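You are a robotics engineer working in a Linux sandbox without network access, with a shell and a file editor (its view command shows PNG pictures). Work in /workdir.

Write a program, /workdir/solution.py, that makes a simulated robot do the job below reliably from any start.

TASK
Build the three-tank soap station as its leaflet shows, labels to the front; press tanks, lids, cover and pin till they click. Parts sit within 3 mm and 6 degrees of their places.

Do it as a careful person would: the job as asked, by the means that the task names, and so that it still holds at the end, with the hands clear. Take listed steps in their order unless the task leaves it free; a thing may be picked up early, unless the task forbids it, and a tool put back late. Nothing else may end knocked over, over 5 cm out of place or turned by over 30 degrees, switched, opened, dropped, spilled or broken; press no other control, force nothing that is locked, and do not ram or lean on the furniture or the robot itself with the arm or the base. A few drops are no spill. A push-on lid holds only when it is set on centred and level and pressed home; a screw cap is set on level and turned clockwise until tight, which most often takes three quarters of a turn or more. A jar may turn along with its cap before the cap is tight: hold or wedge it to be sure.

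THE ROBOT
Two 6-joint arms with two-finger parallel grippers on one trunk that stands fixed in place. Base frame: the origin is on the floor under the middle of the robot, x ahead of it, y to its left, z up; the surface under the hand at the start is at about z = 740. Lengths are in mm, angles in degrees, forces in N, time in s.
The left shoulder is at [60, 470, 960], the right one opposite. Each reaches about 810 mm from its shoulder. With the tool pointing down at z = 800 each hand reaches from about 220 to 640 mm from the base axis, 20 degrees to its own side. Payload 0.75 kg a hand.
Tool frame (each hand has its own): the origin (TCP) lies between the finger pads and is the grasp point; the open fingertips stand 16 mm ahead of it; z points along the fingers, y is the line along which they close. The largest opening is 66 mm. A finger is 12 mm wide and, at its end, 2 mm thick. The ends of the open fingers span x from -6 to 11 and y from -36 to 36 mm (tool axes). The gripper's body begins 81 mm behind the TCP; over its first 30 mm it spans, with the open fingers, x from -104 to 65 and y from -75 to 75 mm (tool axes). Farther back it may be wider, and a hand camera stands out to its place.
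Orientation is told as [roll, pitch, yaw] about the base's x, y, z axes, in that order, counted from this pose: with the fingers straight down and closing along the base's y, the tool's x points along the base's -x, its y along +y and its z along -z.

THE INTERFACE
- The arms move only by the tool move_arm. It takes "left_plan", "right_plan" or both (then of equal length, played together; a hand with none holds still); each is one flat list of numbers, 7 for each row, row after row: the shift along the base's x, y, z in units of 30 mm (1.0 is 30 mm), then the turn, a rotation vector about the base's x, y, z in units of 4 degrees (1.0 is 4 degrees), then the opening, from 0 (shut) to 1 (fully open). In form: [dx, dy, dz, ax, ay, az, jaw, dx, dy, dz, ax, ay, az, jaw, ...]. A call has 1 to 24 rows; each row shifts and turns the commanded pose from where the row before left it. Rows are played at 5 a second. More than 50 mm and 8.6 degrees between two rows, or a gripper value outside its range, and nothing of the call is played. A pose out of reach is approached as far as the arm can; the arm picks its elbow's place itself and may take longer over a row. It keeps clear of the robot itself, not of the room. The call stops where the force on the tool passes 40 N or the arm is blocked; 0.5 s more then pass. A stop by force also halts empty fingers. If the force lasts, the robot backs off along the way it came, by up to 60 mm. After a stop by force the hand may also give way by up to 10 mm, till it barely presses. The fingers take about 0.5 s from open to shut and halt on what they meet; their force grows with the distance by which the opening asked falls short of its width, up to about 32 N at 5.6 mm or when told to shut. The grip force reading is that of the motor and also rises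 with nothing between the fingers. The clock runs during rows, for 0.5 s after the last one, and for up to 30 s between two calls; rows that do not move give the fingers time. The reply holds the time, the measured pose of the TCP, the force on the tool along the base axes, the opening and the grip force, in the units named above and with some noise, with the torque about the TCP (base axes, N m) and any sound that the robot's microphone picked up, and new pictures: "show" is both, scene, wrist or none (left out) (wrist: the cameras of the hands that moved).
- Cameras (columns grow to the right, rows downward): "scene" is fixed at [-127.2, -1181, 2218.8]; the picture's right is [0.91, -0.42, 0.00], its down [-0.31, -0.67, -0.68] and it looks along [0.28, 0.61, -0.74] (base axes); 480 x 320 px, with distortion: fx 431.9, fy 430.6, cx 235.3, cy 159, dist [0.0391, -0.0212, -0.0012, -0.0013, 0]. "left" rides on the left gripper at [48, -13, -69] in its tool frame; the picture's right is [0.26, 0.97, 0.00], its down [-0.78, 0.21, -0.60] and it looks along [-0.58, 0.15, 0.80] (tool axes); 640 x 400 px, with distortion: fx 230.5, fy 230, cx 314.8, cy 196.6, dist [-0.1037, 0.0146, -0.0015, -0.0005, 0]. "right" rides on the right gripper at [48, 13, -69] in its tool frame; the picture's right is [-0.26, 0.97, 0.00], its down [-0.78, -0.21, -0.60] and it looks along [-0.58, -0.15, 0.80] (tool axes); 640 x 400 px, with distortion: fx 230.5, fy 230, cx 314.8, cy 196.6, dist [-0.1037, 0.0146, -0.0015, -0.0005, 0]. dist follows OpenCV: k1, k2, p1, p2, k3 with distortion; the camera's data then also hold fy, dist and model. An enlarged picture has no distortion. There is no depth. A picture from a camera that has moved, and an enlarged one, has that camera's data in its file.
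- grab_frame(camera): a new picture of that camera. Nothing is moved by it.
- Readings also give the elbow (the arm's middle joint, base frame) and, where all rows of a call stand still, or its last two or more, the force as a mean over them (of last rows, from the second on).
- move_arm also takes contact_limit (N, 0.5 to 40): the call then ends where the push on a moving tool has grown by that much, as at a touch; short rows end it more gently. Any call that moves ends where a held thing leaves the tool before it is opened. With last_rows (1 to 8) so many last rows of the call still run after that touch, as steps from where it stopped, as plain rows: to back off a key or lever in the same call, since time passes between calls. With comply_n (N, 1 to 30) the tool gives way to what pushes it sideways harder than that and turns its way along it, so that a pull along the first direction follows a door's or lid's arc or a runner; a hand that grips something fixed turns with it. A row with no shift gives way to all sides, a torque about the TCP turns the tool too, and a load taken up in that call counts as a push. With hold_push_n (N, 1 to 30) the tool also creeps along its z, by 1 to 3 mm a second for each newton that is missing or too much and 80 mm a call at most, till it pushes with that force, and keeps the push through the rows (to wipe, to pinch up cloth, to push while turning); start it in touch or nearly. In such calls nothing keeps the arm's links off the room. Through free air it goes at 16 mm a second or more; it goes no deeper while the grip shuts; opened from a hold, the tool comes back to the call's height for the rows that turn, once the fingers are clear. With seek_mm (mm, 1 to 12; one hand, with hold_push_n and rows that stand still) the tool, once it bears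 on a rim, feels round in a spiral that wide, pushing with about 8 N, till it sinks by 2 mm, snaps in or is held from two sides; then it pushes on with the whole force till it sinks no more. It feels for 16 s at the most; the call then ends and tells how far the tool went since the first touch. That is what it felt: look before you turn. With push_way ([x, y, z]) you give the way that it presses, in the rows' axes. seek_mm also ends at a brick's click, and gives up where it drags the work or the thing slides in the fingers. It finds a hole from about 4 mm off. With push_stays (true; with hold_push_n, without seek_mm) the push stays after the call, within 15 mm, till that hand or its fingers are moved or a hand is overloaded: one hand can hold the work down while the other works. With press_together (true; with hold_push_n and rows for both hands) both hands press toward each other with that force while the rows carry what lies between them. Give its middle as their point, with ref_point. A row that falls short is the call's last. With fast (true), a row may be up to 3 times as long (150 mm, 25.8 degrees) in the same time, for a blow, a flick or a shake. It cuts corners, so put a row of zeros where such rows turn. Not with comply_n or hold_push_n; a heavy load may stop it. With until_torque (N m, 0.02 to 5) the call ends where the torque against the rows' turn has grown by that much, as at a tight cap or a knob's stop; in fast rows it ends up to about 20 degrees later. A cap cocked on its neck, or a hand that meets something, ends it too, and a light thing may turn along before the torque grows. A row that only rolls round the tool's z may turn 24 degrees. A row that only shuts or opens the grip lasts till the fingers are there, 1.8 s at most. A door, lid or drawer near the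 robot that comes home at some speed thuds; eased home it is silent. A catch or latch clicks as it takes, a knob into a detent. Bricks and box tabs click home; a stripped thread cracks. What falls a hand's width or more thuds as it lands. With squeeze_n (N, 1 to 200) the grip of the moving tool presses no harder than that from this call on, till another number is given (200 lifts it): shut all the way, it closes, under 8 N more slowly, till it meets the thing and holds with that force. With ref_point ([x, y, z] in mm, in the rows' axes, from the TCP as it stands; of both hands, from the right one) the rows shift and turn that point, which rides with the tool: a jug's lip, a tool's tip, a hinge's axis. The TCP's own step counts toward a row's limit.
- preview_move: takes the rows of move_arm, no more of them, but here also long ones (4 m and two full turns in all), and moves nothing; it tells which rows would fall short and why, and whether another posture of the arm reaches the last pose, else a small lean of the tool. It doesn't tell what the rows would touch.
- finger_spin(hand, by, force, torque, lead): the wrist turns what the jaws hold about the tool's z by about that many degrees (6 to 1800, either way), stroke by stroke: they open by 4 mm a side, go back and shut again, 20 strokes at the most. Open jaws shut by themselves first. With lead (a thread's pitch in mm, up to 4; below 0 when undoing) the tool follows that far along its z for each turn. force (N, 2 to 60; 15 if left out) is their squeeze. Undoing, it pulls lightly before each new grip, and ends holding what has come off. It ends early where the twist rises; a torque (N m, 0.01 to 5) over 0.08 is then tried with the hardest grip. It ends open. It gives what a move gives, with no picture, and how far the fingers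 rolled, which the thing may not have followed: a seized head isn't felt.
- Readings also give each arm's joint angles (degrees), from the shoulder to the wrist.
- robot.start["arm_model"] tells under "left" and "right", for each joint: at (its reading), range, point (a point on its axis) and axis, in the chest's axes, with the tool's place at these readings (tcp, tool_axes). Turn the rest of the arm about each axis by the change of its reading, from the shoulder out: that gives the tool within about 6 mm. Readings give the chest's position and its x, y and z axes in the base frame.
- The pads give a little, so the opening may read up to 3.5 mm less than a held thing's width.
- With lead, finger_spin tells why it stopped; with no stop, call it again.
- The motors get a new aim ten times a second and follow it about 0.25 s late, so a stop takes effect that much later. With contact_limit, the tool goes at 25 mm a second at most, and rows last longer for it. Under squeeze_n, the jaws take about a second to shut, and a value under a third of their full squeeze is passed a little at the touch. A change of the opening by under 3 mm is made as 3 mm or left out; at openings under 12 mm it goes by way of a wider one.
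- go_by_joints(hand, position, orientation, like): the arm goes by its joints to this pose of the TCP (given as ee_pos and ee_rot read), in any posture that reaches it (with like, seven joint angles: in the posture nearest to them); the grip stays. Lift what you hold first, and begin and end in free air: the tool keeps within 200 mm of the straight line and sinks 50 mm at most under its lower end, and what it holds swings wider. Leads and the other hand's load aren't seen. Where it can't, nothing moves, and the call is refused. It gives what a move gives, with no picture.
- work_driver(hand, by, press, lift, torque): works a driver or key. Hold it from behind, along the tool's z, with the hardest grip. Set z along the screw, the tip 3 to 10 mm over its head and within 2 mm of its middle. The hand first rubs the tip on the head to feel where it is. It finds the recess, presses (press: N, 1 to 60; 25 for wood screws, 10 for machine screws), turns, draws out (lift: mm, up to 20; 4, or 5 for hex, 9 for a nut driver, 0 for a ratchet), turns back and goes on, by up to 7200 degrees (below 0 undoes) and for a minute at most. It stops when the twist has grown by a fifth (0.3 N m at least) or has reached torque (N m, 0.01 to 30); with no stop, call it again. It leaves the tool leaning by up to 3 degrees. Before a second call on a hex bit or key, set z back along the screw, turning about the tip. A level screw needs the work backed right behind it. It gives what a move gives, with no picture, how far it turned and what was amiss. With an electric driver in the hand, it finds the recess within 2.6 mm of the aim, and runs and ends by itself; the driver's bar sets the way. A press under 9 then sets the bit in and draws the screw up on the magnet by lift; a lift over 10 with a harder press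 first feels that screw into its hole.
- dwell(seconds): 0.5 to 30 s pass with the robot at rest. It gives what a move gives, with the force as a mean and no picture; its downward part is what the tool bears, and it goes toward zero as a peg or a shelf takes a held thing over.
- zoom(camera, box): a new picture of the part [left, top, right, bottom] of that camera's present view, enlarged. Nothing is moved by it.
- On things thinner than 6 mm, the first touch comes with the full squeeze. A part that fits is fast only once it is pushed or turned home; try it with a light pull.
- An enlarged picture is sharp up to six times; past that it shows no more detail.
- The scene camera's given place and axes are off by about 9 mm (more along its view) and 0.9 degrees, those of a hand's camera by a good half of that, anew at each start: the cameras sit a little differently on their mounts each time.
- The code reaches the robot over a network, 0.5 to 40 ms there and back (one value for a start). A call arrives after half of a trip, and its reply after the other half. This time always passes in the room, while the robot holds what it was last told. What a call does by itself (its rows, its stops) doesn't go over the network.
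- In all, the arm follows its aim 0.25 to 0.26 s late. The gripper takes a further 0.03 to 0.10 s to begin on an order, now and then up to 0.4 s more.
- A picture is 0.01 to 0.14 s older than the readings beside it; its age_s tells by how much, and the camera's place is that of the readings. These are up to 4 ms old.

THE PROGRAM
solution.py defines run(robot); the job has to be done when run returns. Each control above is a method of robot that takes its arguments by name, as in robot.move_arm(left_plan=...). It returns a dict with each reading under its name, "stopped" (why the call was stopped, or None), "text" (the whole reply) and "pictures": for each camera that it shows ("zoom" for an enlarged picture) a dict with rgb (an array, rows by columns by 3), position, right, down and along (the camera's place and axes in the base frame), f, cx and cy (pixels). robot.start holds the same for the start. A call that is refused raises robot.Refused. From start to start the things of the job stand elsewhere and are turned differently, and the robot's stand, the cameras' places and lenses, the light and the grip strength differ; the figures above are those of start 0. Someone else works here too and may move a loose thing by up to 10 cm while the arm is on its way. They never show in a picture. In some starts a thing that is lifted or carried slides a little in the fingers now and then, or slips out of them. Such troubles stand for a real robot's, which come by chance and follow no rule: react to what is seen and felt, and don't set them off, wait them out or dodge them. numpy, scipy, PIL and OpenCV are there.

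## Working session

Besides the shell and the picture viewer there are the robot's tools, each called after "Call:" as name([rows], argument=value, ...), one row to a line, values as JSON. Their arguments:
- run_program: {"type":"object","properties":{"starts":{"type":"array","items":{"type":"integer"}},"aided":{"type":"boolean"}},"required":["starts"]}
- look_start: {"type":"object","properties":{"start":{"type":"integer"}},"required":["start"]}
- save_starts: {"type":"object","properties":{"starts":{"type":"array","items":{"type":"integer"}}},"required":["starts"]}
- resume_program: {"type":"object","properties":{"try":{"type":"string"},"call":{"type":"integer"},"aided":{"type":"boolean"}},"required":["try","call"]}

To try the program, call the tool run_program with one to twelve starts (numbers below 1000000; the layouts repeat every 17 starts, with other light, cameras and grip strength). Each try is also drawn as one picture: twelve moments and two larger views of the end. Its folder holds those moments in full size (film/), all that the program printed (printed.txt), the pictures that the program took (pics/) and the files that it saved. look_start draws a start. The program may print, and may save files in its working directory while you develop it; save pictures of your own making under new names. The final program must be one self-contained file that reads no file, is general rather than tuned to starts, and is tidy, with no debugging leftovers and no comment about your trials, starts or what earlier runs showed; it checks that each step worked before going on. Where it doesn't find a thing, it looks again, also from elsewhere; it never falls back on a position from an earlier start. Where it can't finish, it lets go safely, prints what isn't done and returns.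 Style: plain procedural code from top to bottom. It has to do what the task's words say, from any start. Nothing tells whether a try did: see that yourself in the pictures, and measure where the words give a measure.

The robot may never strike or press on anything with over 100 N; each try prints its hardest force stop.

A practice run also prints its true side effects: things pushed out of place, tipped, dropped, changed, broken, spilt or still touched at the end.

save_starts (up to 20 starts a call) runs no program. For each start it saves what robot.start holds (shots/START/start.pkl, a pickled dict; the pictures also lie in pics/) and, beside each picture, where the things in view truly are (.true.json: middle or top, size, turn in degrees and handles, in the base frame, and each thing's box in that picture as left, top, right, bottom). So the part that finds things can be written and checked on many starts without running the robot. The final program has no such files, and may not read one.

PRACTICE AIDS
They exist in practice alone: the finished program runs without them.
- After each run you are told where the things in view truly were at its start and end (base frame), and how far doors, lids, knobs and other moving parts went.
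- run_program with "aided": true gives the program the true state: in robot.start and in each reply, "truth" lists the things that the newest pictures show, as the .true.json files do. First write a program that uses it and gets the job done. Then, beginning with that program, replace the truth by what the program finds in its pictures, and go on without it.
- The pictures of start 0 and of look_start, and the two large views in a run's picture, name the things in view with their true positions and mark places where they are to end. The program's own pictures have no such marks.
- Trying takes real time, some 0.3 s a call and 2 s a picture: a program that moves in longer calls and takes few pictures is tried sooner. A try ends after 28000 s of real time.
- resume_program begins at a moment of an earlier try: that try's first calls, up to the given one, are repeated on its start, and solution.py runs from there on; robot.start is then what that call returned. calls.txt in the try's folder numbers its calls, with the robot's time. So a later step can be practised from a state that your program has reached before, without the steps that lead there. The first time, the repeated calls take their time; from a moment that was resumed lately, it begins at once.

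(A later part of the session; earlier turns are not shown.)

```bash
cd /workdir && cat src/80_work.py
```

```text
# ----------------------------------------------------------------------------
# Taking, putting down and fitting parts
# ----------------------------------------------------------------------------

def around(part, T, margin):
    return apply(T, part.shape.centre + (part.shape.corners - part.shape.centre) * (1 + margin / part.shape.radius))


def held_pose(arm):
    return tool_pose(arm) @ arm.in_hand


def still_holds(arm):
    return arm.held is not None and arm.width > max(arm.grip_width - 6, 0.4)


def sight_load(cell, arm, views):
    """Measures how the part sits in the hand: about as it was gripped, unless it has plainly slid.
    Tells whether it was seen there."""
    part, tool = arm.held, tool_pose(arm, views[0].joints)
    if not still_holds(arm):
        raise Trouble(f"the {part.name} has slipped out of the fingers")
    T, others = tool @ arm.gripped, things_in_sight(cell)
    spread = np.kron(np.eye(2), tool[:3, :3])
    spread[:3, 3:] = np.cross(tool[:3, :3].T, T[:3, 3] - apply(tool, PAD)).T * DEG
    refresh(views)
    doubts = [spread @ covariance(*doubt) @ spread.T for doubt in ((1.3, 0.5, 1.3, 0.8, 1.3, 0.8), (6, 1.2, 6, 3, 14, 3))]
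    firm, slid = (locate(part.shape, T, doubt, views, part.tint, others, 3) for doubt in doubts)
    change = step_between(T, slid.T)
    has_slid = slid.worth > max(firm.worth, 0) + 0.06 * slid.count + 2
    if same_pose(part.kind, firm.matched, slid.matched, 2, 4):
        has_slid |= change @ np.linalg.solve(doubts[0] + slid.cov, change) > 14
    elif has_slid:
        by_light = [fit_pose(part.shape, fit.matched, views, np.linalg.inv(doubts[0]), None, others, (4,)) for fit in (firm, slid)]
        has_slid = by_light[1].worth > by_light[0].worth
    note("load", part.name, round(firm.score, 2), firm.count, step_between(arm.gripped, inv(tool) @ firm.T), round(slid.score, 2), step_between(arm.gripped, inv(tool) @ slid.T), "SLID" * int(has_slid))
    fit = slid if has_slid else firm
    if fit.worth < 0.06 * fit.count or fit.count < 30:
        return False
    arm.in_hand = inv(tool) @ fit.T
    note_truth(cell, part, held_pose(arm))
    if has_slid:
        arm.gripped = arm.in_hand
    return True


def take(cell, part, move):
    """Comes up to a part, looks at it once more, grips it and lifts it."""
    arm, known = move.arm, [other for other in cell.parts if other.T is not None]
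    part.T = part.T @ move.twist
    _, opening = crowding(cell, arm, part, part.T @ move.grip, move.width, way_from(cell, part))
    travel(cell, arm, joints_for(arm, part.T @ move.grip @ BACK_OFF), opening)
    wide = photograph(cell, arm)
    sight_marks(cell, arm, [wide])
    drop_the_vanished(cell, wide)
    if any(other.T is None for other in known):
        raise Trouble("something has been moved")
    fit = locate(part.shape, part.T, about_middle(part.kind, part.T, 2.5, 2.5, 2, 1, 1, 2.5),
                 close_up(cell, arm, around(part, part.T, 12)) or [wide], part.tint, things_in_sight(cell, part), 3)
    note("take", part.name, round(fit.score, 2), fit.count, step_between(part.T, fit.T))
    part.sure = False
    if fit.worth < 0.05 * fit.count + 1:
        lose(part)
        raise Trouble(f"the {part.name} does not lie as it did")
    part.T, tool, way = fit.T, fit.T @ move.grip, way_from(cell, part)
    note_truth(cell, part, part.T)
    arm.way_back = [tool @ BACK_OFF]
    move_tool(cell, arm, tool @ pose((0, 0, -16)))
    settle(cell, arm, tool @ pose((0, 0, -16)), 1.5)
    move_tool(cell, arm, tool, 5.0)
    settle(cell, arm, tool, 1.0, 3)
    note("at grip", step_between(tool, tool_pose(arm)))
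    set_jaw(cell, arm, 0.0)
    note("width", arm.width, move.width)
    if not max(move.width - 4.5, 0.4) < arm.width < move.width + 2:
        raise Trouble(f"the fingers missed the {part.name}")
    slip = step_between(inv(move.grip), inv(tool_pose(arm)) @ part.T)
    arm.held, arm.grip_width = part, move.width
    arm.in_hand = arm.gripped = stepped(inv(move.grip), slip * [1, 0, 1, 0, 0, 0])
    out, upright = unit(way[-2]), part.kind is PUMP and tilt_of(part.T) < 30
    if not slide(cell, arm, shifted(tool_pose(arm), (28 if upright else 7) * out), out):
        release(cell, arm)
        raise Trouble(f"the {part.name} sticks")
    arm.way_back = [shifted(tool, shift) for shift in way[-2::-1]]
    draw_back(cell, arm)
    if not sight_load(cell, arm, close_up(cell, arm, around(part, held_pose(arm), 10))):
        raise Trouble(f"the {part.name} is not seen in the hand")


def draw_back(cell, arm):
    """Takes the hand out to free air by the way that was noted as it went in."""
    while arm.way_back:
        move_tool(cell, arm, arm.way_back[0], 6.0)
        del arm.way_back[0]


def release(cell, arm):
    """Opens the fingers a little and draws the hand back."""
    arm.held.T, arm.held = held_pose(arm), None
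    arm.way_back = [tool_pose(arm) @ pose((0, 0, -10)), tool_pose(arm) @ BACK_OFF]
    set_jaw(cell, arm, jaw_for(arm.grip_width - 3))
    draw_back(cell, arm)


def suits(cell, arm, tool, way):
    """Whether the hand can bring its load along a way to a pose, now that it is known how it sits."""
    joints = joints_for(arm, passes(tool, way))
    free = min(arm_clearance(arm, joints, obstacles_of(cell), jaw).min() for jaw in (arm.width, jaw_for(arm.grip_width - 3)))
    return joint_room(joints).min() > -1 and np.ptp(joints, axis=0).max() < 60 and free > -1.5


def put_down(cell, arm, T):
    part, above = arm.held, shifted(T, way_to_rest(arm.held.kind)[0])
    travel(cell, arm, joints_for(arm, above @ inv(arm.in_hand)))
    views = [photograph(cell, arm)]
    sight_marks(cell, arm, views)
    seen = sight_load(cell, arm, views)
    tool, arm.way_back = T @ inv(arm.in_hand), [above @ inv(arm.in_hand)]
    if not suits(cell, arm, tool, way_to_rest(part.kind)):
        arm.way_back = []
        raise Trouble(f"the {part.name} has slid too far to be put down there")
    move_tool(cell, arm, shifted(tool, 6 * EZ))
    settle(cell, arm, shifted(tool, 6 * EZ), 1.5)
    push(cell, arm, shifted(tool, -1.5 * EZ), -EZ, 1.0)
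    note("put", step_between(T, held_pose(arm)))
    relax(cell, arm)
    release(cell, arm)
    part.T, part.sure = T, seen and not part.ambiguous
    part.shunned = [entry for entry in part.shunned if entry[2] == 1]


def set_aside(cell, arm):
    """Puts the held part on a free spot: flat if the present grip allows that, else aslant."""
    part, way = arm.held, way_to_rest(arm.held.kind)
    flat = np.reshape([T @ part.kind.turns for T, risk in relay_poses(cell, part, 3) if risk <= 100], (-1, 4, 4))
    along = (flat @ inv(arm.in_hand))[:, :3, 2]
    for slant in (0, 15, 30, 50, 90):
        angles = np.minimum(np.arccos(np.clip(-along[:, 2], -1, 1)) / DEG, slant)
        spots = pose(flat[:, :3, 3], turn(unit(np.cross(along, -EZ)), angles) @ flat[:, :3, :3])
        spots = shifted(spots, np.outer(BOARD_Z - apply(spots, part.shape.corners)[..., 2].min(1), EZ))
        tools = spots @ inv(arm.in_hand)
        costs = posture_cost(arm, tools, way) + 60 * (1 + tools[:, 2, 2])
        for i in np.argsort(costs)[:80]:
            if costs[i] < np.inf and crowding(cell, arm, part, tools[i], arm.grip_width, way)[0] < 30:
                put_down(cell, arm, spots[i])
                part.sure = False
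                return
    raise Trouble(f"there is no place to put the {part.name}")


def outline_station(cell):
    """Adds the parts that are firmly in place to the edges by which the stand is sighted."""
    firm = [moved_parts(part.kind.solids, part.seat[:3, 3]) for part in cell.parts
            if part.done and part.kind not in (PAN, PLATE)]
    cell.marks["stand"].outline = make_shape(sum(firm, stand_parts()), 3)


def sight_stand(cell, arm, views, least=0.28):
    return sight_mark(cell, "stand", views, blockers_for(cell, arm, cell.marks["stand"]), least)


def stand_in_view(cell, arm, view):
    stand = cell.marks["stand"]
    return len(visible_edges(stand.outline, stand.T, view, blockers_for(cell, arm, stand)).index) > 120


def aim_at_seat(cell, arm, seat, stand_known):
    """The tool's pose that seats the held part, from pictures of it and of the stand.
    A stand whose place is known may be hidden."""
    part, wide = arm.held, photograph(cell, arm)
    near = np.vstack([around(part, held_pose(arm), 15), around(part, cell.marks["stand"].T @ seat, 15)])
    views = [wide] + close_up(cell, arm, near)
    stand = sight_stand(cell, arm, views, 0.22 if stand_known else 0.28)
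    if stand is None and (not stand_known or stand_in_view(cell, arm, wide)):
        raise Trouble("the stand is not seen where it was")
    if not sight_load(cell, arm, views) and not stand_known:
        raise Trouble(f"the {part.name} is not seen in the hand")
    return (cell.marks["stand"].T if stand is None else stand) @ seat @ inv(arm.in_hand)


def push(cell, arm, tool, way, force):
    """Drives the tool toward a pose with that much force on top. Gives how far it stays short.
    A hard push ends with a row that takes the allowance for friction off again."""
    path = line_path(arm, tool, 4.0)
    drive(cell, arm, np.vstack([path, path[-1:]]) if force > 12 else path, torque_for(arm, way * force))
    miss = step_between(tool_pose(arm), tool)
    note("push", force, miss, cell.reply[arm.hand + "_contact_force"], arm.width)
    return miss[:3] @ way


def slide(cell, arm, tool, way):
    """Works the tool along a way to a pose, in short pushes that get harder where it sticks.
    Tells whether it got there."""
    forces = [1.0, 3.0, 6.0, 10.0]
    while (left := step_between(tool_pose(arm), tool)[:3] @ way) > 3 and forces:
        stride = min(left, 8)
        if push(cell, arm, shifted(tool, (stride - left) * way), way, forces[0]) > stride - 2.5:
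            del forces[0]
    return left <= 3


def feel_in(cell, arm, tool, depth):
    """Lowers the part till it is nearly down in its hole, trying round the aim where it sits on the rim or jams."""
    back, across = cell.marks["stand"].T[:3, :2].T
    for x, y in ((0, 0), (0, 0), (0.9, 0), (-0.9, 0), (0, 1.2), (0, -1.2), (1.8, 0.6), (-1.8, -0.6), (2.7, -0.6), (-2.7, 0.6)):
        aim = shifted(tool, x * back + y * across)
        above = shifted(aim, (depth + 3) * EZ)
        move_tool(cell, arm, above, 4.0)
        settle(cell, arm, above, 0.8, 3)
        note("above", step_between(above, tool_pose(arm)))
        entered = shifted(aim, max(depth - 8, 0) * EZ)
        if any(push(cell, arm, entered, -EZ, force) < 3 + (depth > 8) for force in (1.5, 4.0)):
            if slide(cell, arm, shifted(aim, 4 * EZ), -EZ):
                return aim
    raise Trouble(f"the {arm.held.name} does not find its hole")


def snapped(cell):
    return cell.heard.rfind("snap") > cell.heard.rfind("pop")


def press_home(cell, arm, tool, full):
    """Presses down harder and harder: in full, or till a snap is heard. Tells whether something bore the push."""
    short = 0
    try:
        for force in (5, 10, 15, 20, 24, 27, 30):
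            short = push(cell, arm, shifted(tool, EZ * max(tool_pose(arm)[2, 3] - tool[2, 3] - 2, 0)), -EZ, force)
            if short < -4.5 or force_on(cell, arm) > 32 or (not full and force > 12 and snapped(cell)):
                break
    except Trouble as trouble:
        print(trouble)
    drive(cell, arm, [arm.joints], torque_for(arm, -3 * EZ))
    return short >= -4.5


def insert(cell, arm, seat, stand_known=False):
    """Carries the held part to the stand and works it into its seat (a pose in the stand's frame)."""
    part, kind = arm.held, arm.held.kind
    way = way_to_seat(kind) @ cell.marks["stand"].T[:3, :3].T
    tool = cell.marks["stand"].T @ seat @ inv(arm.in_hand)
    if not suits(cell, arm, tool, way):
        raise Trouble(f"this grip does not bring the {part.name} to its seat")
    travel(cell, arm, joints_for(arm, shifted(tool, way[0])))
    tool, before = aim_at_seat(cell, arm, seat, stand_known), arm.in_hand
    if not suits(cell, arm, tool, way):
        raise Trouble(f"the {part.name} has slid too far to be fitted")
    settle(cell, arm, shifted(tool, way[0]), 4.0, 2)
    arm.way_back = [shifted(tool, way[1]), shifted(tool, way[0])]
    move_tool(cell, arm, shifted(tool, way[1]))
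    tool, cell.heard = aim_at_seat(cell, arm, seat, True), ""
    if not same_pose(kind, before, arm.in_hand, 5, 6):
        raise Trouble(f"the {part.name} has been knocked")
    if kind is PAN:
        back = cell.marks["stand"].T[:3, 0]
        for shift in (-28 * back + 3 * EZ, -12 * back + 1.5 * EZ):
            move_tool(cell, arm, shifted(tool, shift), 5.0)
            settle(cell, arm, shifted(tool, shift), 0.8)
        push(cell, arm, shifted(tool, 1.5 * back - 0.3 * EZ), back, 0.0)
    else:
        tool = feel_in(cell, arm, tool, kind.depth)
        if kind.press is None:
            slide(cell, arm, tool, -EZ)
        push(cell, arm, tool, -EZ, 2.0)
    if kind.press is None:
        relax(cell, arm)
    elif press_home(cell, arm, tool, False) and not snapped(cell):
        press_home(cell, arm, tool, False)
    part.fitted, part.clicked = True, snapped(cell)
    doubt_mark(cell, "stand", 1.0, 0.4)
    release(cell, arm)


def bring_fingertips(cell, arm, tool, height):
    """Takes the shut fingers to that height over a tool pose, and learns there how the arm errs."""
    travel(cell, arm, joints_for(arm, shifted(tool, height * EZ)), jaw_for(20))
    sight_marks(cell, arm, [photograph(cell, arm)])
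    set_jaw(cell, arm, 0.0)


def press_on(cell, part, point):
    """Presses a point of a fitted part home with the tips of the shut fingers."""
    choice = best_hand(cell, None, fingertip_poses(apply(part.T, point) + 7 * EZ), np.array([23 * EZ, 0 * EZ]))
    if choice is None:
        raise Trouble(f"no hand can press on the {part.name}")
    arm, on_part = choice[0], inv(part.T) @ choice[1]
    bring_fingertips(cell, arm, choice[1], 21)
    above = part.T @ on_part
    arm.way_back = [shifted(above, 5 * EZ), shifted(above, 23 * EZ)]
    move_tool(cell, arm, above)
    settle(cell, arm, above, 1.2)
    cell.heard = ""
    push(cell, arm, shifted(above, -7 * EZ), -EZ, 1.0)
    press_home(cell, arm, shifted(above, -11 * EZ), part.kind is not PIN)
    part.clicked = snapped(cell) or (part.clicked and "pop" not in cell.heard)
    doubt_mark(cell, "stand", 0.7, 0.3)
    draw_back(cell, arm)


def nudge(cell, part, arm, tool, stroke):
    """Pushes a loose part along with the shut fingers. It has to be looked for afterwards."""
    on_part = inv(part.T) @ tool
    bring_fingertips(cell, arm, tool, 40)
    tool = part.T @ on_part
    arm.way_back = [shifted(tool, 40 * EZ)]
    move_tool(cell, arm, shifted(tool, 12 * EZ))
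    settle(cell, arm, shifted(tool, 12 * EZ), 1.5)
    move_tool(cell, arm, tool, 5.0)
    settle(cell, arm, tool, 1.5, 2)
    part.T = shifted(part.T, stroke)
    lose(part)
    arm.way_back = [shifted(tool, stroke - 6 * unit(stroke) + rise * EZ) for rise in (2, 45)]
    move_tool(cell, arm, shifted(tool, stroke), 3.0)
    note("nudged", step_between(shifted(tool, stroke), tool_pose(arm)), cell.reply[arm.hand + "_contact_force"])
    draw_back(cell, arm)


def make_room(cell, part):
    """Helps where no grip will do: puts aside what is in the way, or pushes the part to where it can be taken."""
    part.sure, clearing = False, plan_clearing(cell, part)
    if clearing is None and (nudging := plan_nudge(cell, part)):
        note("nudge", part.name, nudging[0].hand, nudging[2], 180 - tilt_of(nudging[1]))
        nudge(cell, part, *nudging)
    elif clearing := clearing or (part.blocked and plan_thinning(cell, part)):
        other, move = clearing
        note("clear", other.name, other.sure, move.end[:3, 3])
        if other.sure:
            take(cell, other, move)
            put_down(cell, move.arm, move.end)
        else:
            inspect(cell, other)
            make_room(cell, part)
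    else:
        part.blocked += 1
        raise Trouble(f"no grip takes the {part.name} to its seat")


def seen_in_stand(cell, part, toward):
    """The pose of a fitted part in the stand's frame, seen from one side; none where it is not seen."""
    stand, target = cell.marks["stand"], apply(seat_of(cell, part), part.shape.centre)
    for arm in sorted(cell.arms, key=lambda arm: -np.abs(arm.joints - arm.parked).max()):
        side = stand.T[:3, :3] @ np.multiply(toward, (1, arm.side, 1))
        if look_from(cell, arm, target, side, 170 + 0.5 * part.shape.radius, [stand, *cell.parts]):
            break
    else:
        return None
    views = [photograph(cell, arm)] + close_up(cell, arm, around(part, seat_of(cell, part), 38))
    seen = sight_stand(cell, arm, views)
    if seen is None:
        find_stand(cell)
        return None
    left = inv(stand.T) @ part.T
    fit = max((locate(part.shape, seen @ T, about_middle(part.kind, seen @ T, 1.5, 1.5, 2.5, 2, 2, 2), views, part.tint,
                      things_in_sight(cell, part), 2) for T in (left, nearest_seat(part, left))), key=lambda fit: fit.worth)
    miss = apply(seen @ part.seat, part.shape.centre) - apply(fit.T, part.shape.centre)
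    sight, blur = unit(target - views[0].T[:3, 3]), 70 / part.shape.radius
    T = shifted(fit.T, sight * np.clip(sight @ miss, min(-blur, miss[2] / sight[2]), blur))
    note("seat", part.name, round(fit.score, 2), fit.count, round(fit.worth), step_between(nearest_seat(part, inv(seen) @ fit.T), inv(seen) @ fit.T), step_between(fit.T, T)[:3])
    note_truth(cell, part, cell.marks["stand"].T @ inv(seen) @ T)
    return inv(seen) @ T if fit.worth > 0.06 * fit.count + 2 else None


def nearest_seat(part, T):
    seats = part.seat @ part.kind.turns
    return seats[gap(seats, T)[1].argmin()]


def seat_miss(cell, part):
    """How far the part's middle is from its place (in the stand's axes) and how far it is turned."""
    miss = np.full(3, np.inf), np.inf
    for toward in ((-1, 0.3, 0.75), (-1, -0.2, 0.45), (-0.7, 0.6, 0.9)):
        if (T := seen_in_stand(cell, part, toward)) is not None:
            seat, part.T = nearest_seat(part, T), cell.marks["stand"].T @ T
            miss = apply(T, part.shape.centre) - apply(seat, part.shape.centre), gap(seat, T)[1]
            if sits_home(*miss):
                part.T = cell.marks["stand"].T @ seat
                break
    return miss


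def sits_home(shift, angle):
    return np.linalg.norm(shift) < 2.4 and angle < 5.5


def secure(cell, part):
    """Checks a part in its seat, presses it again if need be, and gives it up for taking anew if that fails."""
    kind = part.kind
    if part.clicked and kind in (LID, COVER):
        press_on(cell, part, kind.press[0])
    for again in range(4):
        shift, angle = seat_miss(cell, part)
        if sits_home(shift, angle) and (part.clicked or not kind.press):
            break
        entered = np.linalg.norm(shift[:2]) < 4 and shift[2] < kind.depth - 1 and angle < 8
        if again == 3 or not kind.press or not entered:
            break
        press_on(cell, part, kind.press[(again + 1) % len(kind.press)])
    if not (part.clicked and shift[2] < 3) and not (sits_home(shift, angle) and kind is not TANK):
        part.fitted = part.sure = part.clicked = part.done = False
        raise Trouble(f"the {part.name} does not sit in its place")
    part.done = True
    outline_station(cell)


def fit_part(cell, part):
    """Takes a part from where it lies to its seat."""
    while not part.fitted:
        if not part.sure:
            inspect(cell, part)
        moves = plan_moves(cell, part)
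        if moves is None:
            part.failures += 1
            others_first = any(other.kind is part.kind and not other.done for other in cell.parts if other is not part)
            if part.failures > 1 or part.kind is TANK or not others_first:
                make_room(cell, part)
            return
        move = moves[0]
        note("plan", part.name, [(m.arm.hand, m.width, round(tilt_of(m.end @ m.grip)), round(tilt_of(m.end))) for m in moves])
        hand, seat = int(move.arm is cell.arms[1]), inv(cell.marks["stand"].T) @ move.end
        penalty = 25 + 25 * part.failures
        part.shunned.append((hand, move.grip, 0, penalty))
        take(cell, part, move)
        if not move.final:
            put_down(cell, move.arm, move.end)
            continue
        part.shunned = [entry for entry in part.shunned if entry[2] == 1] + [(hand, move.grip, 1, penalty)]
        try:
            insert(cell, move.arm, seat)
        except Trouble as trouble:
            if not still_holds(move.arm):
                raise
            print(trouble)
            draw_back(cell, move.arm)
            find_stand(cell)
            insert(cell, move.arm, seat, True)
    secure(cell, part)


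def recover(cell):
    """Brings the hands out to free air, empty."""
    for arm in cell.arms:
        if arm.held is not None and not still_holds(arm):
            part, part.T, arm.held = arm.held, held_pose(arm), None
            if np.linalg.norm((part.T - seat_of(cell, part))[:2, 3]) < 12:
                part.fitted = True
            else:
                lose(part)
        if arm.held is None and arm.way_back and arm.opening == 0 and arm.width > 1:
            set_jaw(cell, arm, jaw_for(arm.width))
        draw_back(cell, arm)
        if arm.held is not None:
            set_aside(cell, arm)


def next_part(cell, parts):
    """The part that has given the least trouble. Tanks go in farthest first, while there is room to lean the hand."""
    def rank(part):
        seat = seat_of(cell, part)[:3, 3]
        remote = np.linalg.norm(seat - nearer_arm(cell, seat).shoulder)
        return part.blocked + part.failures // (5 if part.kind is TANK else 1), part.T is None, -remote

    return min(parts, key=rank)


def do_step(cell, parts):
    """Fits the parts of one step of the leaflet, in whatever order works."""
    troubled = False
    while todo := [part for part in parts if not part.done]:
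        part = next_part(cell, todo)
        if part.failures > 11:
            raise Trouble(f"the {part.name} could not be fitted")
        try:
            if troubled:
                recover(cell)
            troubled = False
            checkpoint(cell, part.name)
            if part.T is None or any(other.T is None and other.last is not None for other in cell.parts):
                find_missing(cell)
            if part.T is None:
                part.failures += 3
                raise Trouble(f"the {part.name} is not found")
            fit_part(cell, part)
        except (Trouble, cell.robot.Refused) as trouble:
            print(trouble)
            note("TROUBLE", trouble)
            part.failures, troubled = part.failures + 1, True
```

```bash
cd /workdir && cat src/60_find.py src/55_kinds.py
```

```text
# ----------------------------------------------------------------------------
# Finding the board, the stand and the parts
# ----------------------------------------------------------------------------

KIT = make_shape(stand_parts() + board_parts(), 5)
LABEL = np.array([(-23.5, y, z) for y in range(-17, 18, 2) for z in range(44, 61, 2)])
TAB = np.array([(x, y, 10.0) for x in range(-58, -45, 2) for y in range(-10, 11, 2)])
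GROUND = np.stack(np.meshgrid(np.arange(-230, 215, 4.0), np.arange(-560, 561, 4.0), [-3.0, 6, 20, 42], indexing="ij"), -1)


def wake(robot):
    """Sets up the state, learns how the cameras sit and parks both arms."""
    middle = pose((500, 0, BOARD_Z))
    cell = Record(robot=robot, arms=[make_arm(robot.start, hand) for hand in ("left", "right")], parts=make_parts(),
                  marks={name: Record(shape=shape, outline=shape, T=middle) for name, shape in (("stand", STAND), ("board", BOARD))},
                  cov=covariance(*ARM_DOUBT, *ARM_DOUBT, *[0] * 6), heard="")
    for arm in cell.arms:
        sight_fingers(cell, [arm_view(arm, robot.start["pictures"][arm.hand])])
        aim_by_joints(cell, arm, arm.parked)
    return cell


def search_kit(cell, view):
    """The best fit of board and stand anywhere on the table."""
    fits = []
    for x, y in itertools.product((420, 500, 580), (-200, -120, -40, 40, 120)):
        T = pose((x, y, BOARD_Z))
        H = sensitivity(view, T)
        fits.append(locate(KIT, T, H @ cell.cov @ H.T + covariance(30, 30, 0.5, 0.1, 0.1, 3), [view], samples=4000))
    return max(fits, key=lambda fit: (fit.score - 0.3) * fit.count)


def find_kit(cell):
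    """Looks down on the table from on high till board and stand are seen."""
    for y, arm in itertools.product((-40, 60, -140), cell.arms[::-1]):
        if not look_from(cell, arm, np.array([470, y, 800.0]), (-0.5, 0.35 * arm.side, 1), 420, cell.marks.values(), 0):
            continue
        view = photograph(cell, arm)
        fit = search_kit(cell, view)
        note("kit", fit.score, fit.count, fit.T[:3, 3])
        if fit.score > 0.42 and fit.count > 200:
            for mark in cell.marks.values():
                mark.T = pose((*fit.T[:2, 3], BOARD_Z), turn(EZ, rotvec(fit.T[:3, :3])[2]))
            cell.cov[36:, 36:] = np.tile(covariance(30, 30, 5), (2, 2)) + covariance(*(1.5, 1.5, 0.5) * 2)
            H = sensitivity(view, cell.marks["board"].T)
            H[:, MARK_SLOTS["board"]] = ON_PLANE
            learn(cell, H, H @ cell.cov @ H.T + UNMODELLED, cell.marks["board"].T, fit)
            return
    raise Trouble("the stand is nowhere to be seen")


def find_stand(cell):
    """Looks down on the stand from on high, in case it has been moved."""
    stand, board = cell.marks["stand"], cell.marks["board"]
    for arm, toward in itertools.product(sorted(cell.arms, key=lambda arm: arm.held is not None), (-0.7, -0.2)):
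        if not look_from(cell, arm, apply(stand.T, (0, 0, 80)), (toward, 0.4 * arm.side, 1), 340, [stand, *cell.parts], 0):
            continue
        views = [photograph(cell, arm)]
        sight_mark(cell, "board", views, blockers_for(cell, arm, board))
        loose = blockers_for(cell, arm, stand, *[part for part in cell.parts if part.fitted])
        fits = [locate(stand.outline, stand.T, covariance(8, 8, 1, 0.3, 0.3, 3), views, others=loose)]
        if fits[0].score < 0.42:
            fits += [locate(stand.outline, shifted(stand.T, (x, y, 0)), covariance(22, 22, 1, 0.3, 0.3, 10), views,
                            others=loose, samples=4000) for x in range(-90, 91, 45) for y in range(-90, 91, 45)]
        fit = max(fits, key=lambda fit: fit.worth)
        note("find stand", round(fits[0].score, 2), round(fit.score, 2), fit.count, step_between(stand.T, fit.T))
        if fit.score > 0.36 and fit.count > 150:
            move_mark(cell, "stand", stepped(stand.T, ON_PLANE @ ON_PLANE.T @ step_between(stand.T, fit.T)))
            doubt_mark(cell, "stand", 2.0, 0.7)
            sight_mark(cell, "stand", views, blockers_for(cell, arm, stand))
            return
    raise Trouble("the stand is not seen")


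def silhouette(view, things, grow=0):
    """The pixels that things cover."""
    mask = np.zeros(view.size[::-1], np.uint8)
    for shape, T in things:
        for piece in shape.solids:
            pixels, depth = project(view, apply(T, piece.points))
            if np.sum(depth > 3) > 2:
                corners = np.clip(pixels[depth > 3], -9000, 9000).round().astype(np.int32)
                cv2.fillConvexPoly(mask, cv2.convexHull(corners), 1)
    return cv2.dilate(mask, np.ones((2 * grow + 1,) * 2, np.uint8)) > 0


def board_mask(cell, view):
    """The pixels whose lines of sight end on the board."""
    lines = rays(view, np.stack(np.meshgrid(*map(np.arange, view.size)), -1))
    reach = (BOARD_Z - view.T[2, 3]) / np.minimum(lines[..., 2:], -1e-3)
    ends = apply(inv(cell.marks["board"].T), view.T[:3, 3] + reach * lines)[..., :2]
    return np.all((ends > BOARD.low[:2] + 2) & (ends < BOARD.high[:2] - 2), -1)


def finger_mask(view):
    return silhouette(view, [(finger, view.T @ T) for finger, T in view.fingers], 4)


def balance_colours(cell, views):
    """Learns a camera's colour cast from the brown of the board."""
    browns = [chroma(view.rgb)[board_mask(cell, view) & ~finger_mask(view) & (view.rgb[..., 1] > 50)] for view in views]
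    views[0].arm.cast[:] = np.median(np.vstack(browns), axis=0) - (0.13, -0.135)
    for view in views:
        view.cache.clear()


def mark_odd(cell, view):
    """Adds to a view's colours where something grey, black or white stands out from board or table."""
    if "odd" in view.cache:
        return
    light = cv2.GaussianBlur(np.log(view.rgb[..., 1] + np.float32(10)), (0, 0), 1.0)
    table = cv2.morphologyEx(light, cv2.MORPH_CLOSE, np.ones((35, 35), np.uint8))
    busy = cv2.morphologyEx(light, cv2.MORPH_GRADIENT, np.ones((7, 7), np.uint8))
    on_board = board_mask(cell, view) | silhouette(view, [(HOLDERS, cell.marks["board"].T)])
    apart = cv2.erode(np.clip(2.5 * np.maximum(table - light, busy) - 0.5, 0, 1), np.ones((3, 3), np.uint8))
    view.cache["odd"] = colour_map(view, "grey") * np.where(on_board, 1, apart)


def likely_places(cell, views, colour, count):
    """Where on the table the views agree on a colour that no known thing accounts for, with the patches' sizes."""
    points = apply(cell.marks["board"].T, GROUND.reshape(-1, 3))
    known = things_in_sight(cell, cell.marks["board"]) + [(HOLDERS, cell.marks["board"].T)] * (colour == "amber")
    total, seen = np.zeros((2, len(points)))
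    for view in views:
        pixels, depth = project(view, points)
        inside = np.flatnonzero(in_picture(view, pixels, depth))
        x, y = np.round(pixels[inside]).astype(int).T
        clear = ~(finger_mask(view) | silhouette(view, known, 1))[y, x]
        total[inside] += clear * colour_map(view, colour)[y, x]
        seen[inside] += np.where(clear, 1, 0.1)
    share = (total / (seen + 0.7)).reshape(GROUND.shape[:3])
    flat, places = cv2.GaussianBlur(share.max(2), (0, 0), 1.5), []
    while len(places) < count and flat.max() > 0.33:
        peak = np.unravel_index(flat.argmax(), flat.shape)
        patches = cv2.connectedComponents((flat > 0.62 * flat[peak]).astype(np.uint8))[1]
        patch = patches == patches[peak]
        middle = GROUND[patch][:, 1].mean(0)
        if colour == "odd" and patch.sum() < 400:
            patch &= np.linalg.norm(GROUND[:, :, 1] - GROUND[peak][1], axis=-1) < 22
            middle = GROUND[patch][:, 1].mean(0)
        places.append((apply(cell.marks["board"].T, middle), 16 * patch.sum()))
        flat[cv2.dilate(patch.astype(np.uint8), np.ones((7, 7), np.uint8)) > 0] = 0
    return places


def ways_to_lie(cell, kind, place):
    """The part's resting poses round a place, turned every way."""
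    local = apply(inv(cell.marks["board"].T), place)[:2]
    inside = min(np.min(local - BOARD.low[:2]), np.min(BOARD.high[:2] - local))
    heights = [BOARD_Z + 1] * int(inside > -12) + [TABLE_Z] * int(inside < 8)
    poses = []
    for rest, height in itertools.product(kind.rests, heights):
        span = 360 / len(kind.turns) if abs(rest[2, 2]) > 0.99 else 360
        poses += list(pose((*place[:2], height), turn(EZ, np.arange(0, span, 18))) @ rest)
    return poses


def scaled(view, place, pixels_per_mm):
    """The view halved till it has about that scale at a place."""
    scale = view.K[0, 0] / np.linalg.norm(place - view.T[:3, 3])
    return halved(view, int(max(np.log2(scale / pixels_per_mm) + 0.5, 0)))


def same_pose(kind, A, B, shift=6.0, angle=20.0):
    middles = apply(A, kind.shape.centre), apply(B, kind.shape.centre)
    return np.linalg.norm(middles[0] - middles[1]) < shift and gap(A @ kind.turns, B)[1].min() < angle


def rough_poses(kind, colour, guesses, views, others, reach, count):
    """The few of the guesses, shifted a little, whose outlines best match the views."""
    shifts = np.arange(-reach, reach + 1, reach / 5)
    steps = np.array([(x, y, 0, 0, 0, yaw) for x in shifts for y in shifts for yaw in (-6, 0, 6)])
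    rated = []
    for T in guesses:
        middle = pose(apply(T, kind.shape.centre), T[:3, :3])
        scores = 0
        for view in views:
            edges = visible_edges(kind.sketch, T, view, others)
            edges.points = edges.points - kind.shape.centre
            scores = scores + (score_steps(edges, middle, steps, 2, colour, 50) - 0.15) * np.sqrt(edges.outer.sum())
        rated.append((scores.max(), stepped(middle, steps[scores.argmax()]) @ pose(-kind.shape.centre)))
    poses = []
    for _, T in sorted(rated, key=lambda entry: -entry[0]):
        if len(poses) < count and not any(same_pose(kind, T, other) for other in poses):
            poses.append(T)
    return poses


def about_middle(kind, T, *sigmas):
    """The covariance of a pose whose middle shifts and turns by that much."""
    lever = np.eye(6)
    lever[:3, 3:] = np.cross(np.eye(3), T[:3, 3] - apply(T, kind.shape.centre)).T * DEG
    return lever @ covariance(*sigmas) @ lever.T


def telltale_worth(part, T, view, others):
    """Above zero where the view shows a tank's label or the pan's tab where this pose has it, below where not."""
    points = apply(T, TAB if part.kind is PAN else LABEL)
    pixels, depth = project(view, points)
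    shown = in_picture(view, pixels, depth) & ~behind(view, points, others)
    x, y = np.round(pixels[shown]).astype(int).T
    if part.kind is PAN:
        return 150 * np.sum(colour_map(view, "odd")[y, x] - 0.5) / len(points)
    if part.kind is TANK and unit(view.T[:3, 3] - points[0]) @ -T[:3, 0] > 0.2:
        return 150 * np.sum(0.6 - colour_map(view, part.colour)[y, x]) / len(points)
    return 0.0


def weigh_pose(part, T, views, coarse, others):
    """Fits a part to several views, each of which may be a little off. The rank also counts label or tab."""
    kind, singles, telltale = part.kind, [], 0.0
    prior = np.linalg.inv(about_middle(kind, T, 5, 5, 2.5, 8, 8, 8))
    T = fit_pose(kind.sketch, T, coarse, prior, part.colour, others, (6, 5, 4)).T
    prior = np.linalg.inv(about_middle(kind, T, 1, 1, 1, 1.5, 1.5, 1.5))
    for view, rough in zip(views, coarse):
        single = fit_pose(kind.sketch, T, [rough], prior, part.colour, others, (4,))
        if view is not rough:
            fine = scaled(view, apply(T, kind.shape.centre), 2.8)
            single = fit_pose(kind.shape, single.matched, [fine], prior, part.colour, others, (6, 4), T)
        telltale += telltale_worth(part, single.T, rough, others)
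        singles.append(single)
    counts, worth = np.array([single.count + 1 for single in singles]), sum(single.worth for single in singles)
    middle = stepped(T, counts @ step_between(T, np.array([single.T for single in singles])) / counts.sum())
    return Record(T=middle, worth=worth, rank=worth + min(telltale, 2 * max(worth, 0)), count=counts.sum(),
                  score=counts @ [single.score for single in singles] / counts.sum())


def weigh_poses(cell, part, place, views, reach, count):
    """Fits of the ways in which a part may lie at a place, the best first."""
    kind, others = part.kind, things_in_sight(cell, part)
    coarse = [scaled(view, place, 1.0) for view in views]
    for view in coarse if part.colour is None else ():
        mark_odd(cell, view)
    guesses = ways_to_lie(cell, kind, place) + ([] if part.T is None else [part.T])
    fits = [weigh_pose(part, T, views, coarse, others)
            for T in rough_poses(kind, part.colour or "odd", guesses, coarse[-3:], others, reach, count)]
    best, middle = max(fits, key=lambda fit: fit.rank).T, pose(kind.shape.centre * (kind is TANK))
    for axis in {PAN.name: [EZ], TANK.name: [EX, EY, EZ]}.get(kind.name, []):
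        other_way = best @ middle @ pose(R=turn(axis, 180)) @ inv(middle)
        if kind is PAN or not any(same_pose(kind, fit.T, other_way, 2, 4) for fit in fits):
            fits.append(weigh_pose(part, other_way, views, coarse, others))
    return sorted(fits, key=lambda fit: -fit.rank)


def guess_part(cell, part, place, views):
    """How well, and in what pose, a part would account for a patch in the clearest of the wide views."""
    others = things_in_sight(cell, part)
    probes = place + np.array(list(itertools.product((-15, 15), (-15, 15), (5, 25))))

    def clearness(view):
        shown = in_picture(view, *project(view, probes)) & ~behind(view, probes, others)
        return shown.sum() / (150 + np.linalg.norm(place - view.T[:3, 3]))

    return weigh_poses(cell, part, place, sorted(views, key=clearness)[-4:], 10 + part.shape.radius / 6, 5)[0]


def misses_near(part, place):
    """How often the part has been looked at in vain there."""
    return sum(np.linalg.norm(miss - place) < 30 for miss in part.misses)


def find_parts(cell, views):
    """Gives the parts that have no pose the patches that suit them best."""
    for family in (("green",), ("blue",), ("amber", "orange"), ("red",), (None,)):
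        fits = {}
        for view in views:
            view.cache.clear()
            if family[0] is None:
                mark_odd(cell, view)
        while missing := {p.kind.name: p for p in cell.parts if p.T is None and p.colour in family}:
            offers = []
            places = likely_places(cell, views, family[0] or "odd", 3 if family[0] else 7)
            for (place, area), (name, part) in itertools.product(places, missing.items()):
                if part.kind.area[0] < area < part.kind.area[1]:
                    key = next((k for k in fits if k[0] == name and np.linalg.norm(k[1:] - place) < 7), (name, *place))
                    if key not in fits:
                        fits[key] = guess_part(cell, part, place, views)
                        note(part.name, place, area, round(fits[key].score, 2), round(fits[key].worth), fits[key].count, round(tilt_of(fits[key].T)))
                    offers.append((fits[key].rank / np.sqrt(fits[key].count) - 0.5 * misses_near(part, place), part, key))
            worth, part, key = max(offers, key=lambda offer: offer[0], default=(0, None, None))
            if worth < 0.3:
                break
            part.T, part.sure, fits[key].rank = fits[key].T, False, 0


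def look_over(cell, arm, y, toward, twist):
    """A wide view of a stretch of the board, from which the arm's errors are learnt too."""
    if not look_from(cell, arm, apply(cell.marks["board"].T, (-30, y, 20)), toward, 340, [cell.marks["stand"]], twist):
        return []
    views = [photograph(cell, arm)]
    sight_marks(cell, arm, views)
    return views


def survey(cell):
    views = []
    for arm in cell.arms[::-1]:
        own = []
        for y, toward, twist in ((90, (-0.5, 0.5, 1), 0), (200, (-0.7, 0, 1), -70), (300, (0, 0, 1), 70),
                                 (330, (-0.6, 0.6, 1), 0), (260, (0.1, 0.7, 1), -110), (150, (-1, 0.5, 0.8), 110)):
            own += look_over(cell, arm, y * arm.side, np.multiply(toward, (1, arm.side, 1)), twist * arm.side)
            if len(own) in (1, 4) and arm.held is None:
                sight_fingers(cell, close_up(cell, arm, apply(tool_pose(arm), [(0, -45, 16), (0, 45, 16), (0, 0, -15)])))
        refresh(own)
        balance_colours(cell, own)
        views += own
    refresh(views)
    return views


def find_missing(cell):
    """Looks again for what has no pose: first round where it last was, then at that very place, then everywhere."""
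    missing = [part for part in cell.parts if part.T is None]
    if missing and all(part.last is not None for part in missing):
        views = []
        for place in (apply(part.last, part.shape.centre) for part in missing):
            arm = nearer_arm(cell, place)
            y = apply(inv(cell.marks["board"].T), place)[1]
            for toward, twist in (((-0.8, 0.1, 1), -60), ((-0.3, 0.8, 1), 0), ((0, 0, 1), 70)):
                views += look_over(cell, arm, y, np.multiply(toward, (1, arm.side, 1)), twist * arm.side)
        refresh(views)
        find_parts(cell, views)
        for part in missing:
            if part.T is None and not misses_near(part, apply(part.last, part.shape.centre)):
                part.T = part.last
    for _ in range(2):
        if any(part.T is None for part in cell.parts):
            views = survey(cell)
            for view in views:
                drop_the_vanished(cell, view)
            find_parts(cell, views)
    for part in cell.parts:
        part.last = None


def lose(part):
    part.last, part.T = part.last if part.T is None else part.T, None
    part.sure = part.fitted = part.clicked = part.done = False


def drop_the_vanished(cell, view):
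    """Forgets the poses of loose parts that a view plainly shows not to be there."""
    for part in cell.parts:
        if part.T is not None and not part.fitted and part is not view.arm.held:
            middle = apply(part.T, part.shape.centre)
            points = middle + 0.6 * (apply(part.T, part.kind.points) - middle)
            pixels, depth = project(view, points)
            shown = in_picture(view, pixels, depth, 10) & ~behind(view, points, blockers_for(cell, view.arm, part))
            if shown.mean() > 0.6 and depth.mean() < 420:
                x, y = np.round(pixels[shown]).astype(int).T
                if colour_map(view, (part.colour or "grey").replace("orange", "amber"))[y, x].mean() < 0.12:
                    note("vanished", part.name)
                    lose(part)


def nearer_arm(cell, place):
    return min(cell.arms, key=lambda arm: np.linalg.norm(place - arm.shoulder))


def grounded(part, T):
    """The pose set down flat on the board or the table, where it is within a trifle of that."""
    ups = (part.kind.rests[:, None] @ part.kind.turns)[..., 2, :3].reshape(-1, 3) @ T[:3, :3].T
    lean = np.cross(ups[ups[:, 2].argmax()], EZ) / DEG
    if ups[:, 2].max() > np.cos(max(2.5, 170 / part.shape.radius) * DEG):
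        middle = pose(apply(T, part.shape.centre))
        T = middle @ pose(R=turn(lean, 1)) @ inv(middle) @ T
    lowest = apply(T, part.shape.corners)[:, 2].min()
    level = BOARD_Z if lowest > (BOARD_Z + TABLE_Z) / 2 else TABLE_Z
    return shifted(T, EZ * (level - lowest) * (-5 < lowest - level < 1.5))


def inspection_views(arm, part):
    """Targets, sides and distances to look from: steeply from round the part, then flatly at its far sides."""
    place = apply(part.T, part.shape.centre)
    axes = np.argsort(np.abs(part.T[2, :3]))[:2]
    ends = part.T[:3, axes].T * (part.shape.high - part.shape.centre)[axes, None] * [1, 1, 0]
    ends = np.vstack([ends, -ends])
    sides = unit(ends) @ turn(EZ, 20)
    steep = [(place, side + EZ, 165 + 0.6 * part.shape.radius) for side in sides[np.argsort(-sides @ (arm.shoulder - place))]]
    flat = [(place + end, unit(end) + 0.3 * EZ, distance) for distance in (210, 320)
            for end in ends[np.argsort(-np.linalg.norm(ends, axis=1), kind="stable")][:2]]
    return steep + (flat if part.kind is TANK else []) + [(place, EZ, 165 + 0.6 * part.shape.radius)]


def inspect(cell, part):
    """Looks closely at a part from several sides, till it is plain how it lies."""
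    place = apply(part.T, part.shape.centre)
    arm, views, fits = nearer_arm(cell, place), [], []
    for target, side, distance in inspection_views(arm, part):
        if not look_from(cell, arm, target, side, distance, [part]):
            continue
        views += close_up(cell, arm, place + (part.shape.radius + 12) * sphere_directions(30))
        if len(views) < 2:
            continue
        refresh(views)
        fits = weigh_poses(cell, part, place, views, 10, 8)
        rival = max([fit.rank for fit in fits if not same_pose(part.kind, fit.T, fits[0].T)], default=0)
        note("inspect", part.name, len(views), round(fits[0].score, 2), round(fits[0].worth), round(fits[0].rank), round(rival), round(tilt_of(fits[0].T)))
        part.ambiguous = fits[0].rank - max(rival, 0) < 30 + 0.02 * fits[0].rank
        if not part.ambiguous or fits[0].worth < 10 * (len(views) - 3):
            break
    if not fits or fits[0].worth < 12 + 0.03 * fits[0].count:
        lose(part)
        part.misses.append(place)
        raise Trouble(f"the {part.name} is not where it seemed to be")
    part.T, part.sure = grounded(part, fits[0].T), True


# ----------------------------------------------------------------------------
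# What is known of each kind of part: how it lies, is held and goes in
# ----------------------------------------------------------------------------

PAD = np.array([3.0, 0, 11])        # the middle of the pads' hold, in the tool's frame


def make_grips(shape, holds):
    """Tool poses in the part's frame: each hold (point, closing line, width, cost) from all round."""
    frames, widths, costs = [], [], []
    for point, line, width, cost in holds:
        for y in (np.array(line, float), -np.array(line, float)):
            z = turn(y, np.arange(0, 360, 10 if width > 3 else 5)) @ (EX if y[2] else -EZ)
            R = np.stack([np.cross(y, z), np.broadcast_to(y, z.shape), z], -1)
            T = pose(point - R @ PAD, R)
            free = clearance(apply(T, hand_points(0, width + 2)[0]), 0.0, [(shape, np.eye(4))]) > 0.3
            frames += list(T[free])
            widths += [width] * free.sum()
            costs += [cost] * free.sum()
    return Record(T=np.array(frames), width=np.array(widths, float), cost=np.array(costs, float))


def rest_pose(shape, down):
    """The part lying on the plane z = 0, that side down and its middle over the origin."""
    R = Rotation.align_vectors([-EZ], [unit(np.array(down, float))])[0].as_matrix()
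    return pose(-(R @ shape.centre) * [1, 1, 0] - EZ * (shape.corners @ R[2]).min(), R)


def make_kind(name, parts, area, symmetry, downs, steady, holds, seat, depth, press=None):
    """Downs: the sides it may lie on. Steady: those of them to put it down on, each with its risk of toppling.
    Seat: its place in the stand. Depth: how far above that it first meets it.
    Press: for a part that clicks, the points where a fingertip can press it."""
    shape = make_shape(parts, 1.5, 0.8)
    rests = np.array([rest_pose(shape, down) for down in downs])
    return Record(name=name, solids=parts, shape=shape, sketch=make_shape(parts, 4, 0.8),
                  points=surface_points(shape.solids, 5), rests=rests, steady=steady,
                  turns=pose(R=turn(EZ, np.arange(symmetry) * 360 / symmetry)), grips=make_grips(shape, holds),
                  area=area, seat=np.array(seat, float), depth=depth, press=press)


PAN = make_kind("drip pan", pan_parts(), (5000, 60000), 1, [-EZ, (0.06, 0, 1)], {0: 0},
                [((-51, 0, 9), EY, 29, 0), ((34.7, 0, 10), EX, 2.5, 25), ((-34.7, 35, 10), EX, 2.5, 25),
                 ((-34.7, -35, 10), EX, 2.5, 25)], (-4, 0, 10), 0)
PUMP = make_kind("pump", pump_parts(), (100, 5000), 24, [-EZ, (1, 0, -0.227), EZ], {1: 0},
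                 [((0, 0, 45), EY, 16, 0), ((0, 0, 22), EY, 20, 5)], (5, 0, 46), 32)
PLATE = make_kind("push plate", plate_parts(), (250, 5000), 1, [-EZ, -EX, (1, 0, -0.78), EY, -EY, EZ, EX],
                  {6: 0, 1: 0, 0: 100},
                  [((-3, 0, 30), EY, 44, 0), ((-5, 0, 22), EY, 44, 2), ((-5, 0, 12), EY, 44, 15), ((-8, 0, 29), EY, 44, 3), ((-4, 0, 33), EY, 44, 3),
                   ((0, 0, 35), EY, 44, 6), ((7, 0, 32), EY, 44, 12), ((0, 0, 32), EX, 19.5, 20),
                   ((-5, 15, 20), EX, 9.3, 25), ((-5, -15, 20), EX, 9.3, 25),
                   ((-5, 0, 18), EZ, 36, 15), ((-5, 12, 18), EZ, 36, 20), ((-5, -12, 18), EZ, 36, 20)], (-32.2, 0, 50), 15.1)
TANK = make_kind("tank", tank_parts(), (1300, 15000), 1, [-EZ, -EX, EX, EY, -EY, EZ], dict.fromkeys(range(5), 0),
                 [((0, 0, 86), EX, 46, 0), ((0, 0, 65), EX, 46, 3), ((0, 0, 86), EY, 52, 2), ((0, 0, 55), EY, 52, 4),
                  ((0, 0, 20), EX, 46, 12), ((0, 0, 20), EY, 52, 12), ((14, 0, 92), EY, 52, 20), ((14, 0, 7), EY, 52, 25),
                  ((0, -14, 86), EX, 46, 8), ((0, 14, 86), EX, 46, 8), ((-14, 0, 86), EY, 52, 10),
                  ((0, -16, 92), EX, 46, 30), ((0, 16, 92), EX, 46, 30), ((-21.85, 0, 89), EX, 2.3, 25), ((21.85, 0, 89), EX, 2.3, 25)]
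                 + [((-21.85, y, 92.5), EX, 2.3, 35) for y in (-10, 0, 10)] + [((4, y, 92), EY, 2.3, 35) for y in (-24.85, 24.85)],
                 (5, 0, 81.8), 16.2, [])
LID = make_kind("lid", lid_parts(), (700, 7000), 2, [-EZ, EZ, (1, 0, -0.38), (0, 1, -0.38), EX, EY],
                {0: 0, 1: 0, 4: 200, 5: 200},
                [((0, 0, 14), EX, 46, 0), ((0, 0, 14), EY, 52, 2), ((0, -14, 14), EX, 46, 8), ((0, 14, 14), EX, 46, 8),
                 ((-12, 0, 14), EY, 52, 10), ((12, 0, 14), EY, 52, 10)], (5, 0, 174), 6, [(0, 0, 17)])
COVER = make_kind("top cover", cover_parts(), (4000, 50000), 2, [(0.54, 0, -1), -EZ, (0.9, 0, 1), EX], {0: 0, 3: 200},
                  [((0, y, 18), EX, 50, abs(y) / 3) for y in (0, -25, 25)]
                  + [((0, 0, 30), line, 20, 8) for line in turn(EZ, np.arange(0, 180, 22.5)) @ EX],
                  (5, 0, 188), 12, [(0, y, 22) for y in (-22, 22, -90, 90)])
PIN = make_kind("lock pin", pin_parts(), (100, 3000), 2, [(1, 0, 0.186), (1, 0, -0.32), EZ, EY], {0: 0},
                [((x, 0, 21), EY, 26, 4 * abs(x)) for x in (-4, -2.5, -1, 1, 2.5, 4)]
                + [((x, 0, 18), EY, 26, 8 + 4 * abs(x)) for x in (-3, -1.5, 1.5, 3)]
                + [((0, 0, 28), EX, 6, 3), ((-1, 0, 18), EZ, 36, 30), ((1, 0, 18), EZ, 36, 30)],
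                (5, 0, 213), 11, [(0, 0, 36)])
BAYS = (("orange", "lotion", 0), ("green", "soap", 60), ("blue", "gel", -60))


def make_part(name, kind, colour, y=0):
    """The tint is the colour to follow it by from near, where a tank's glossy walls look grey."""
    return Record(name=name, kind=kind, shape=kind.shape, colour=colour, tint=None if kind is TANK else colour,
                  seat=pose(kind.seat + y * EY), T=None, last=None, sure=False, ambiguous=False, fitted=False,
                  clicked=False, done=False, shunned=[], misses=[], failures=0, blocked=0)


def make_parts():
    """All parts, in the leaflet's order."""
    parts = [make_part(PAN.name, PAN, None)]
    parts += [make_part(f"{soap} pump", PUMP, None, y) for _, soap, y in BAYS]
    parts += [make_part(f"{colour} push plate", PLATE, colour, y) for colour, _, y in BAYS]
    parts += [make_part(f"{soap} tank", TANK, colour.replace("orange", "amber"), y) for colour, soap, y in BAYS]
    parts += [make_part(f"{soap} lid", LID, colour, y) for colour, soap, y in BAYS]
    return parts + [make_part(COVER.name, COVER, None), make_part(PIN.name, PIN, "red")]
```

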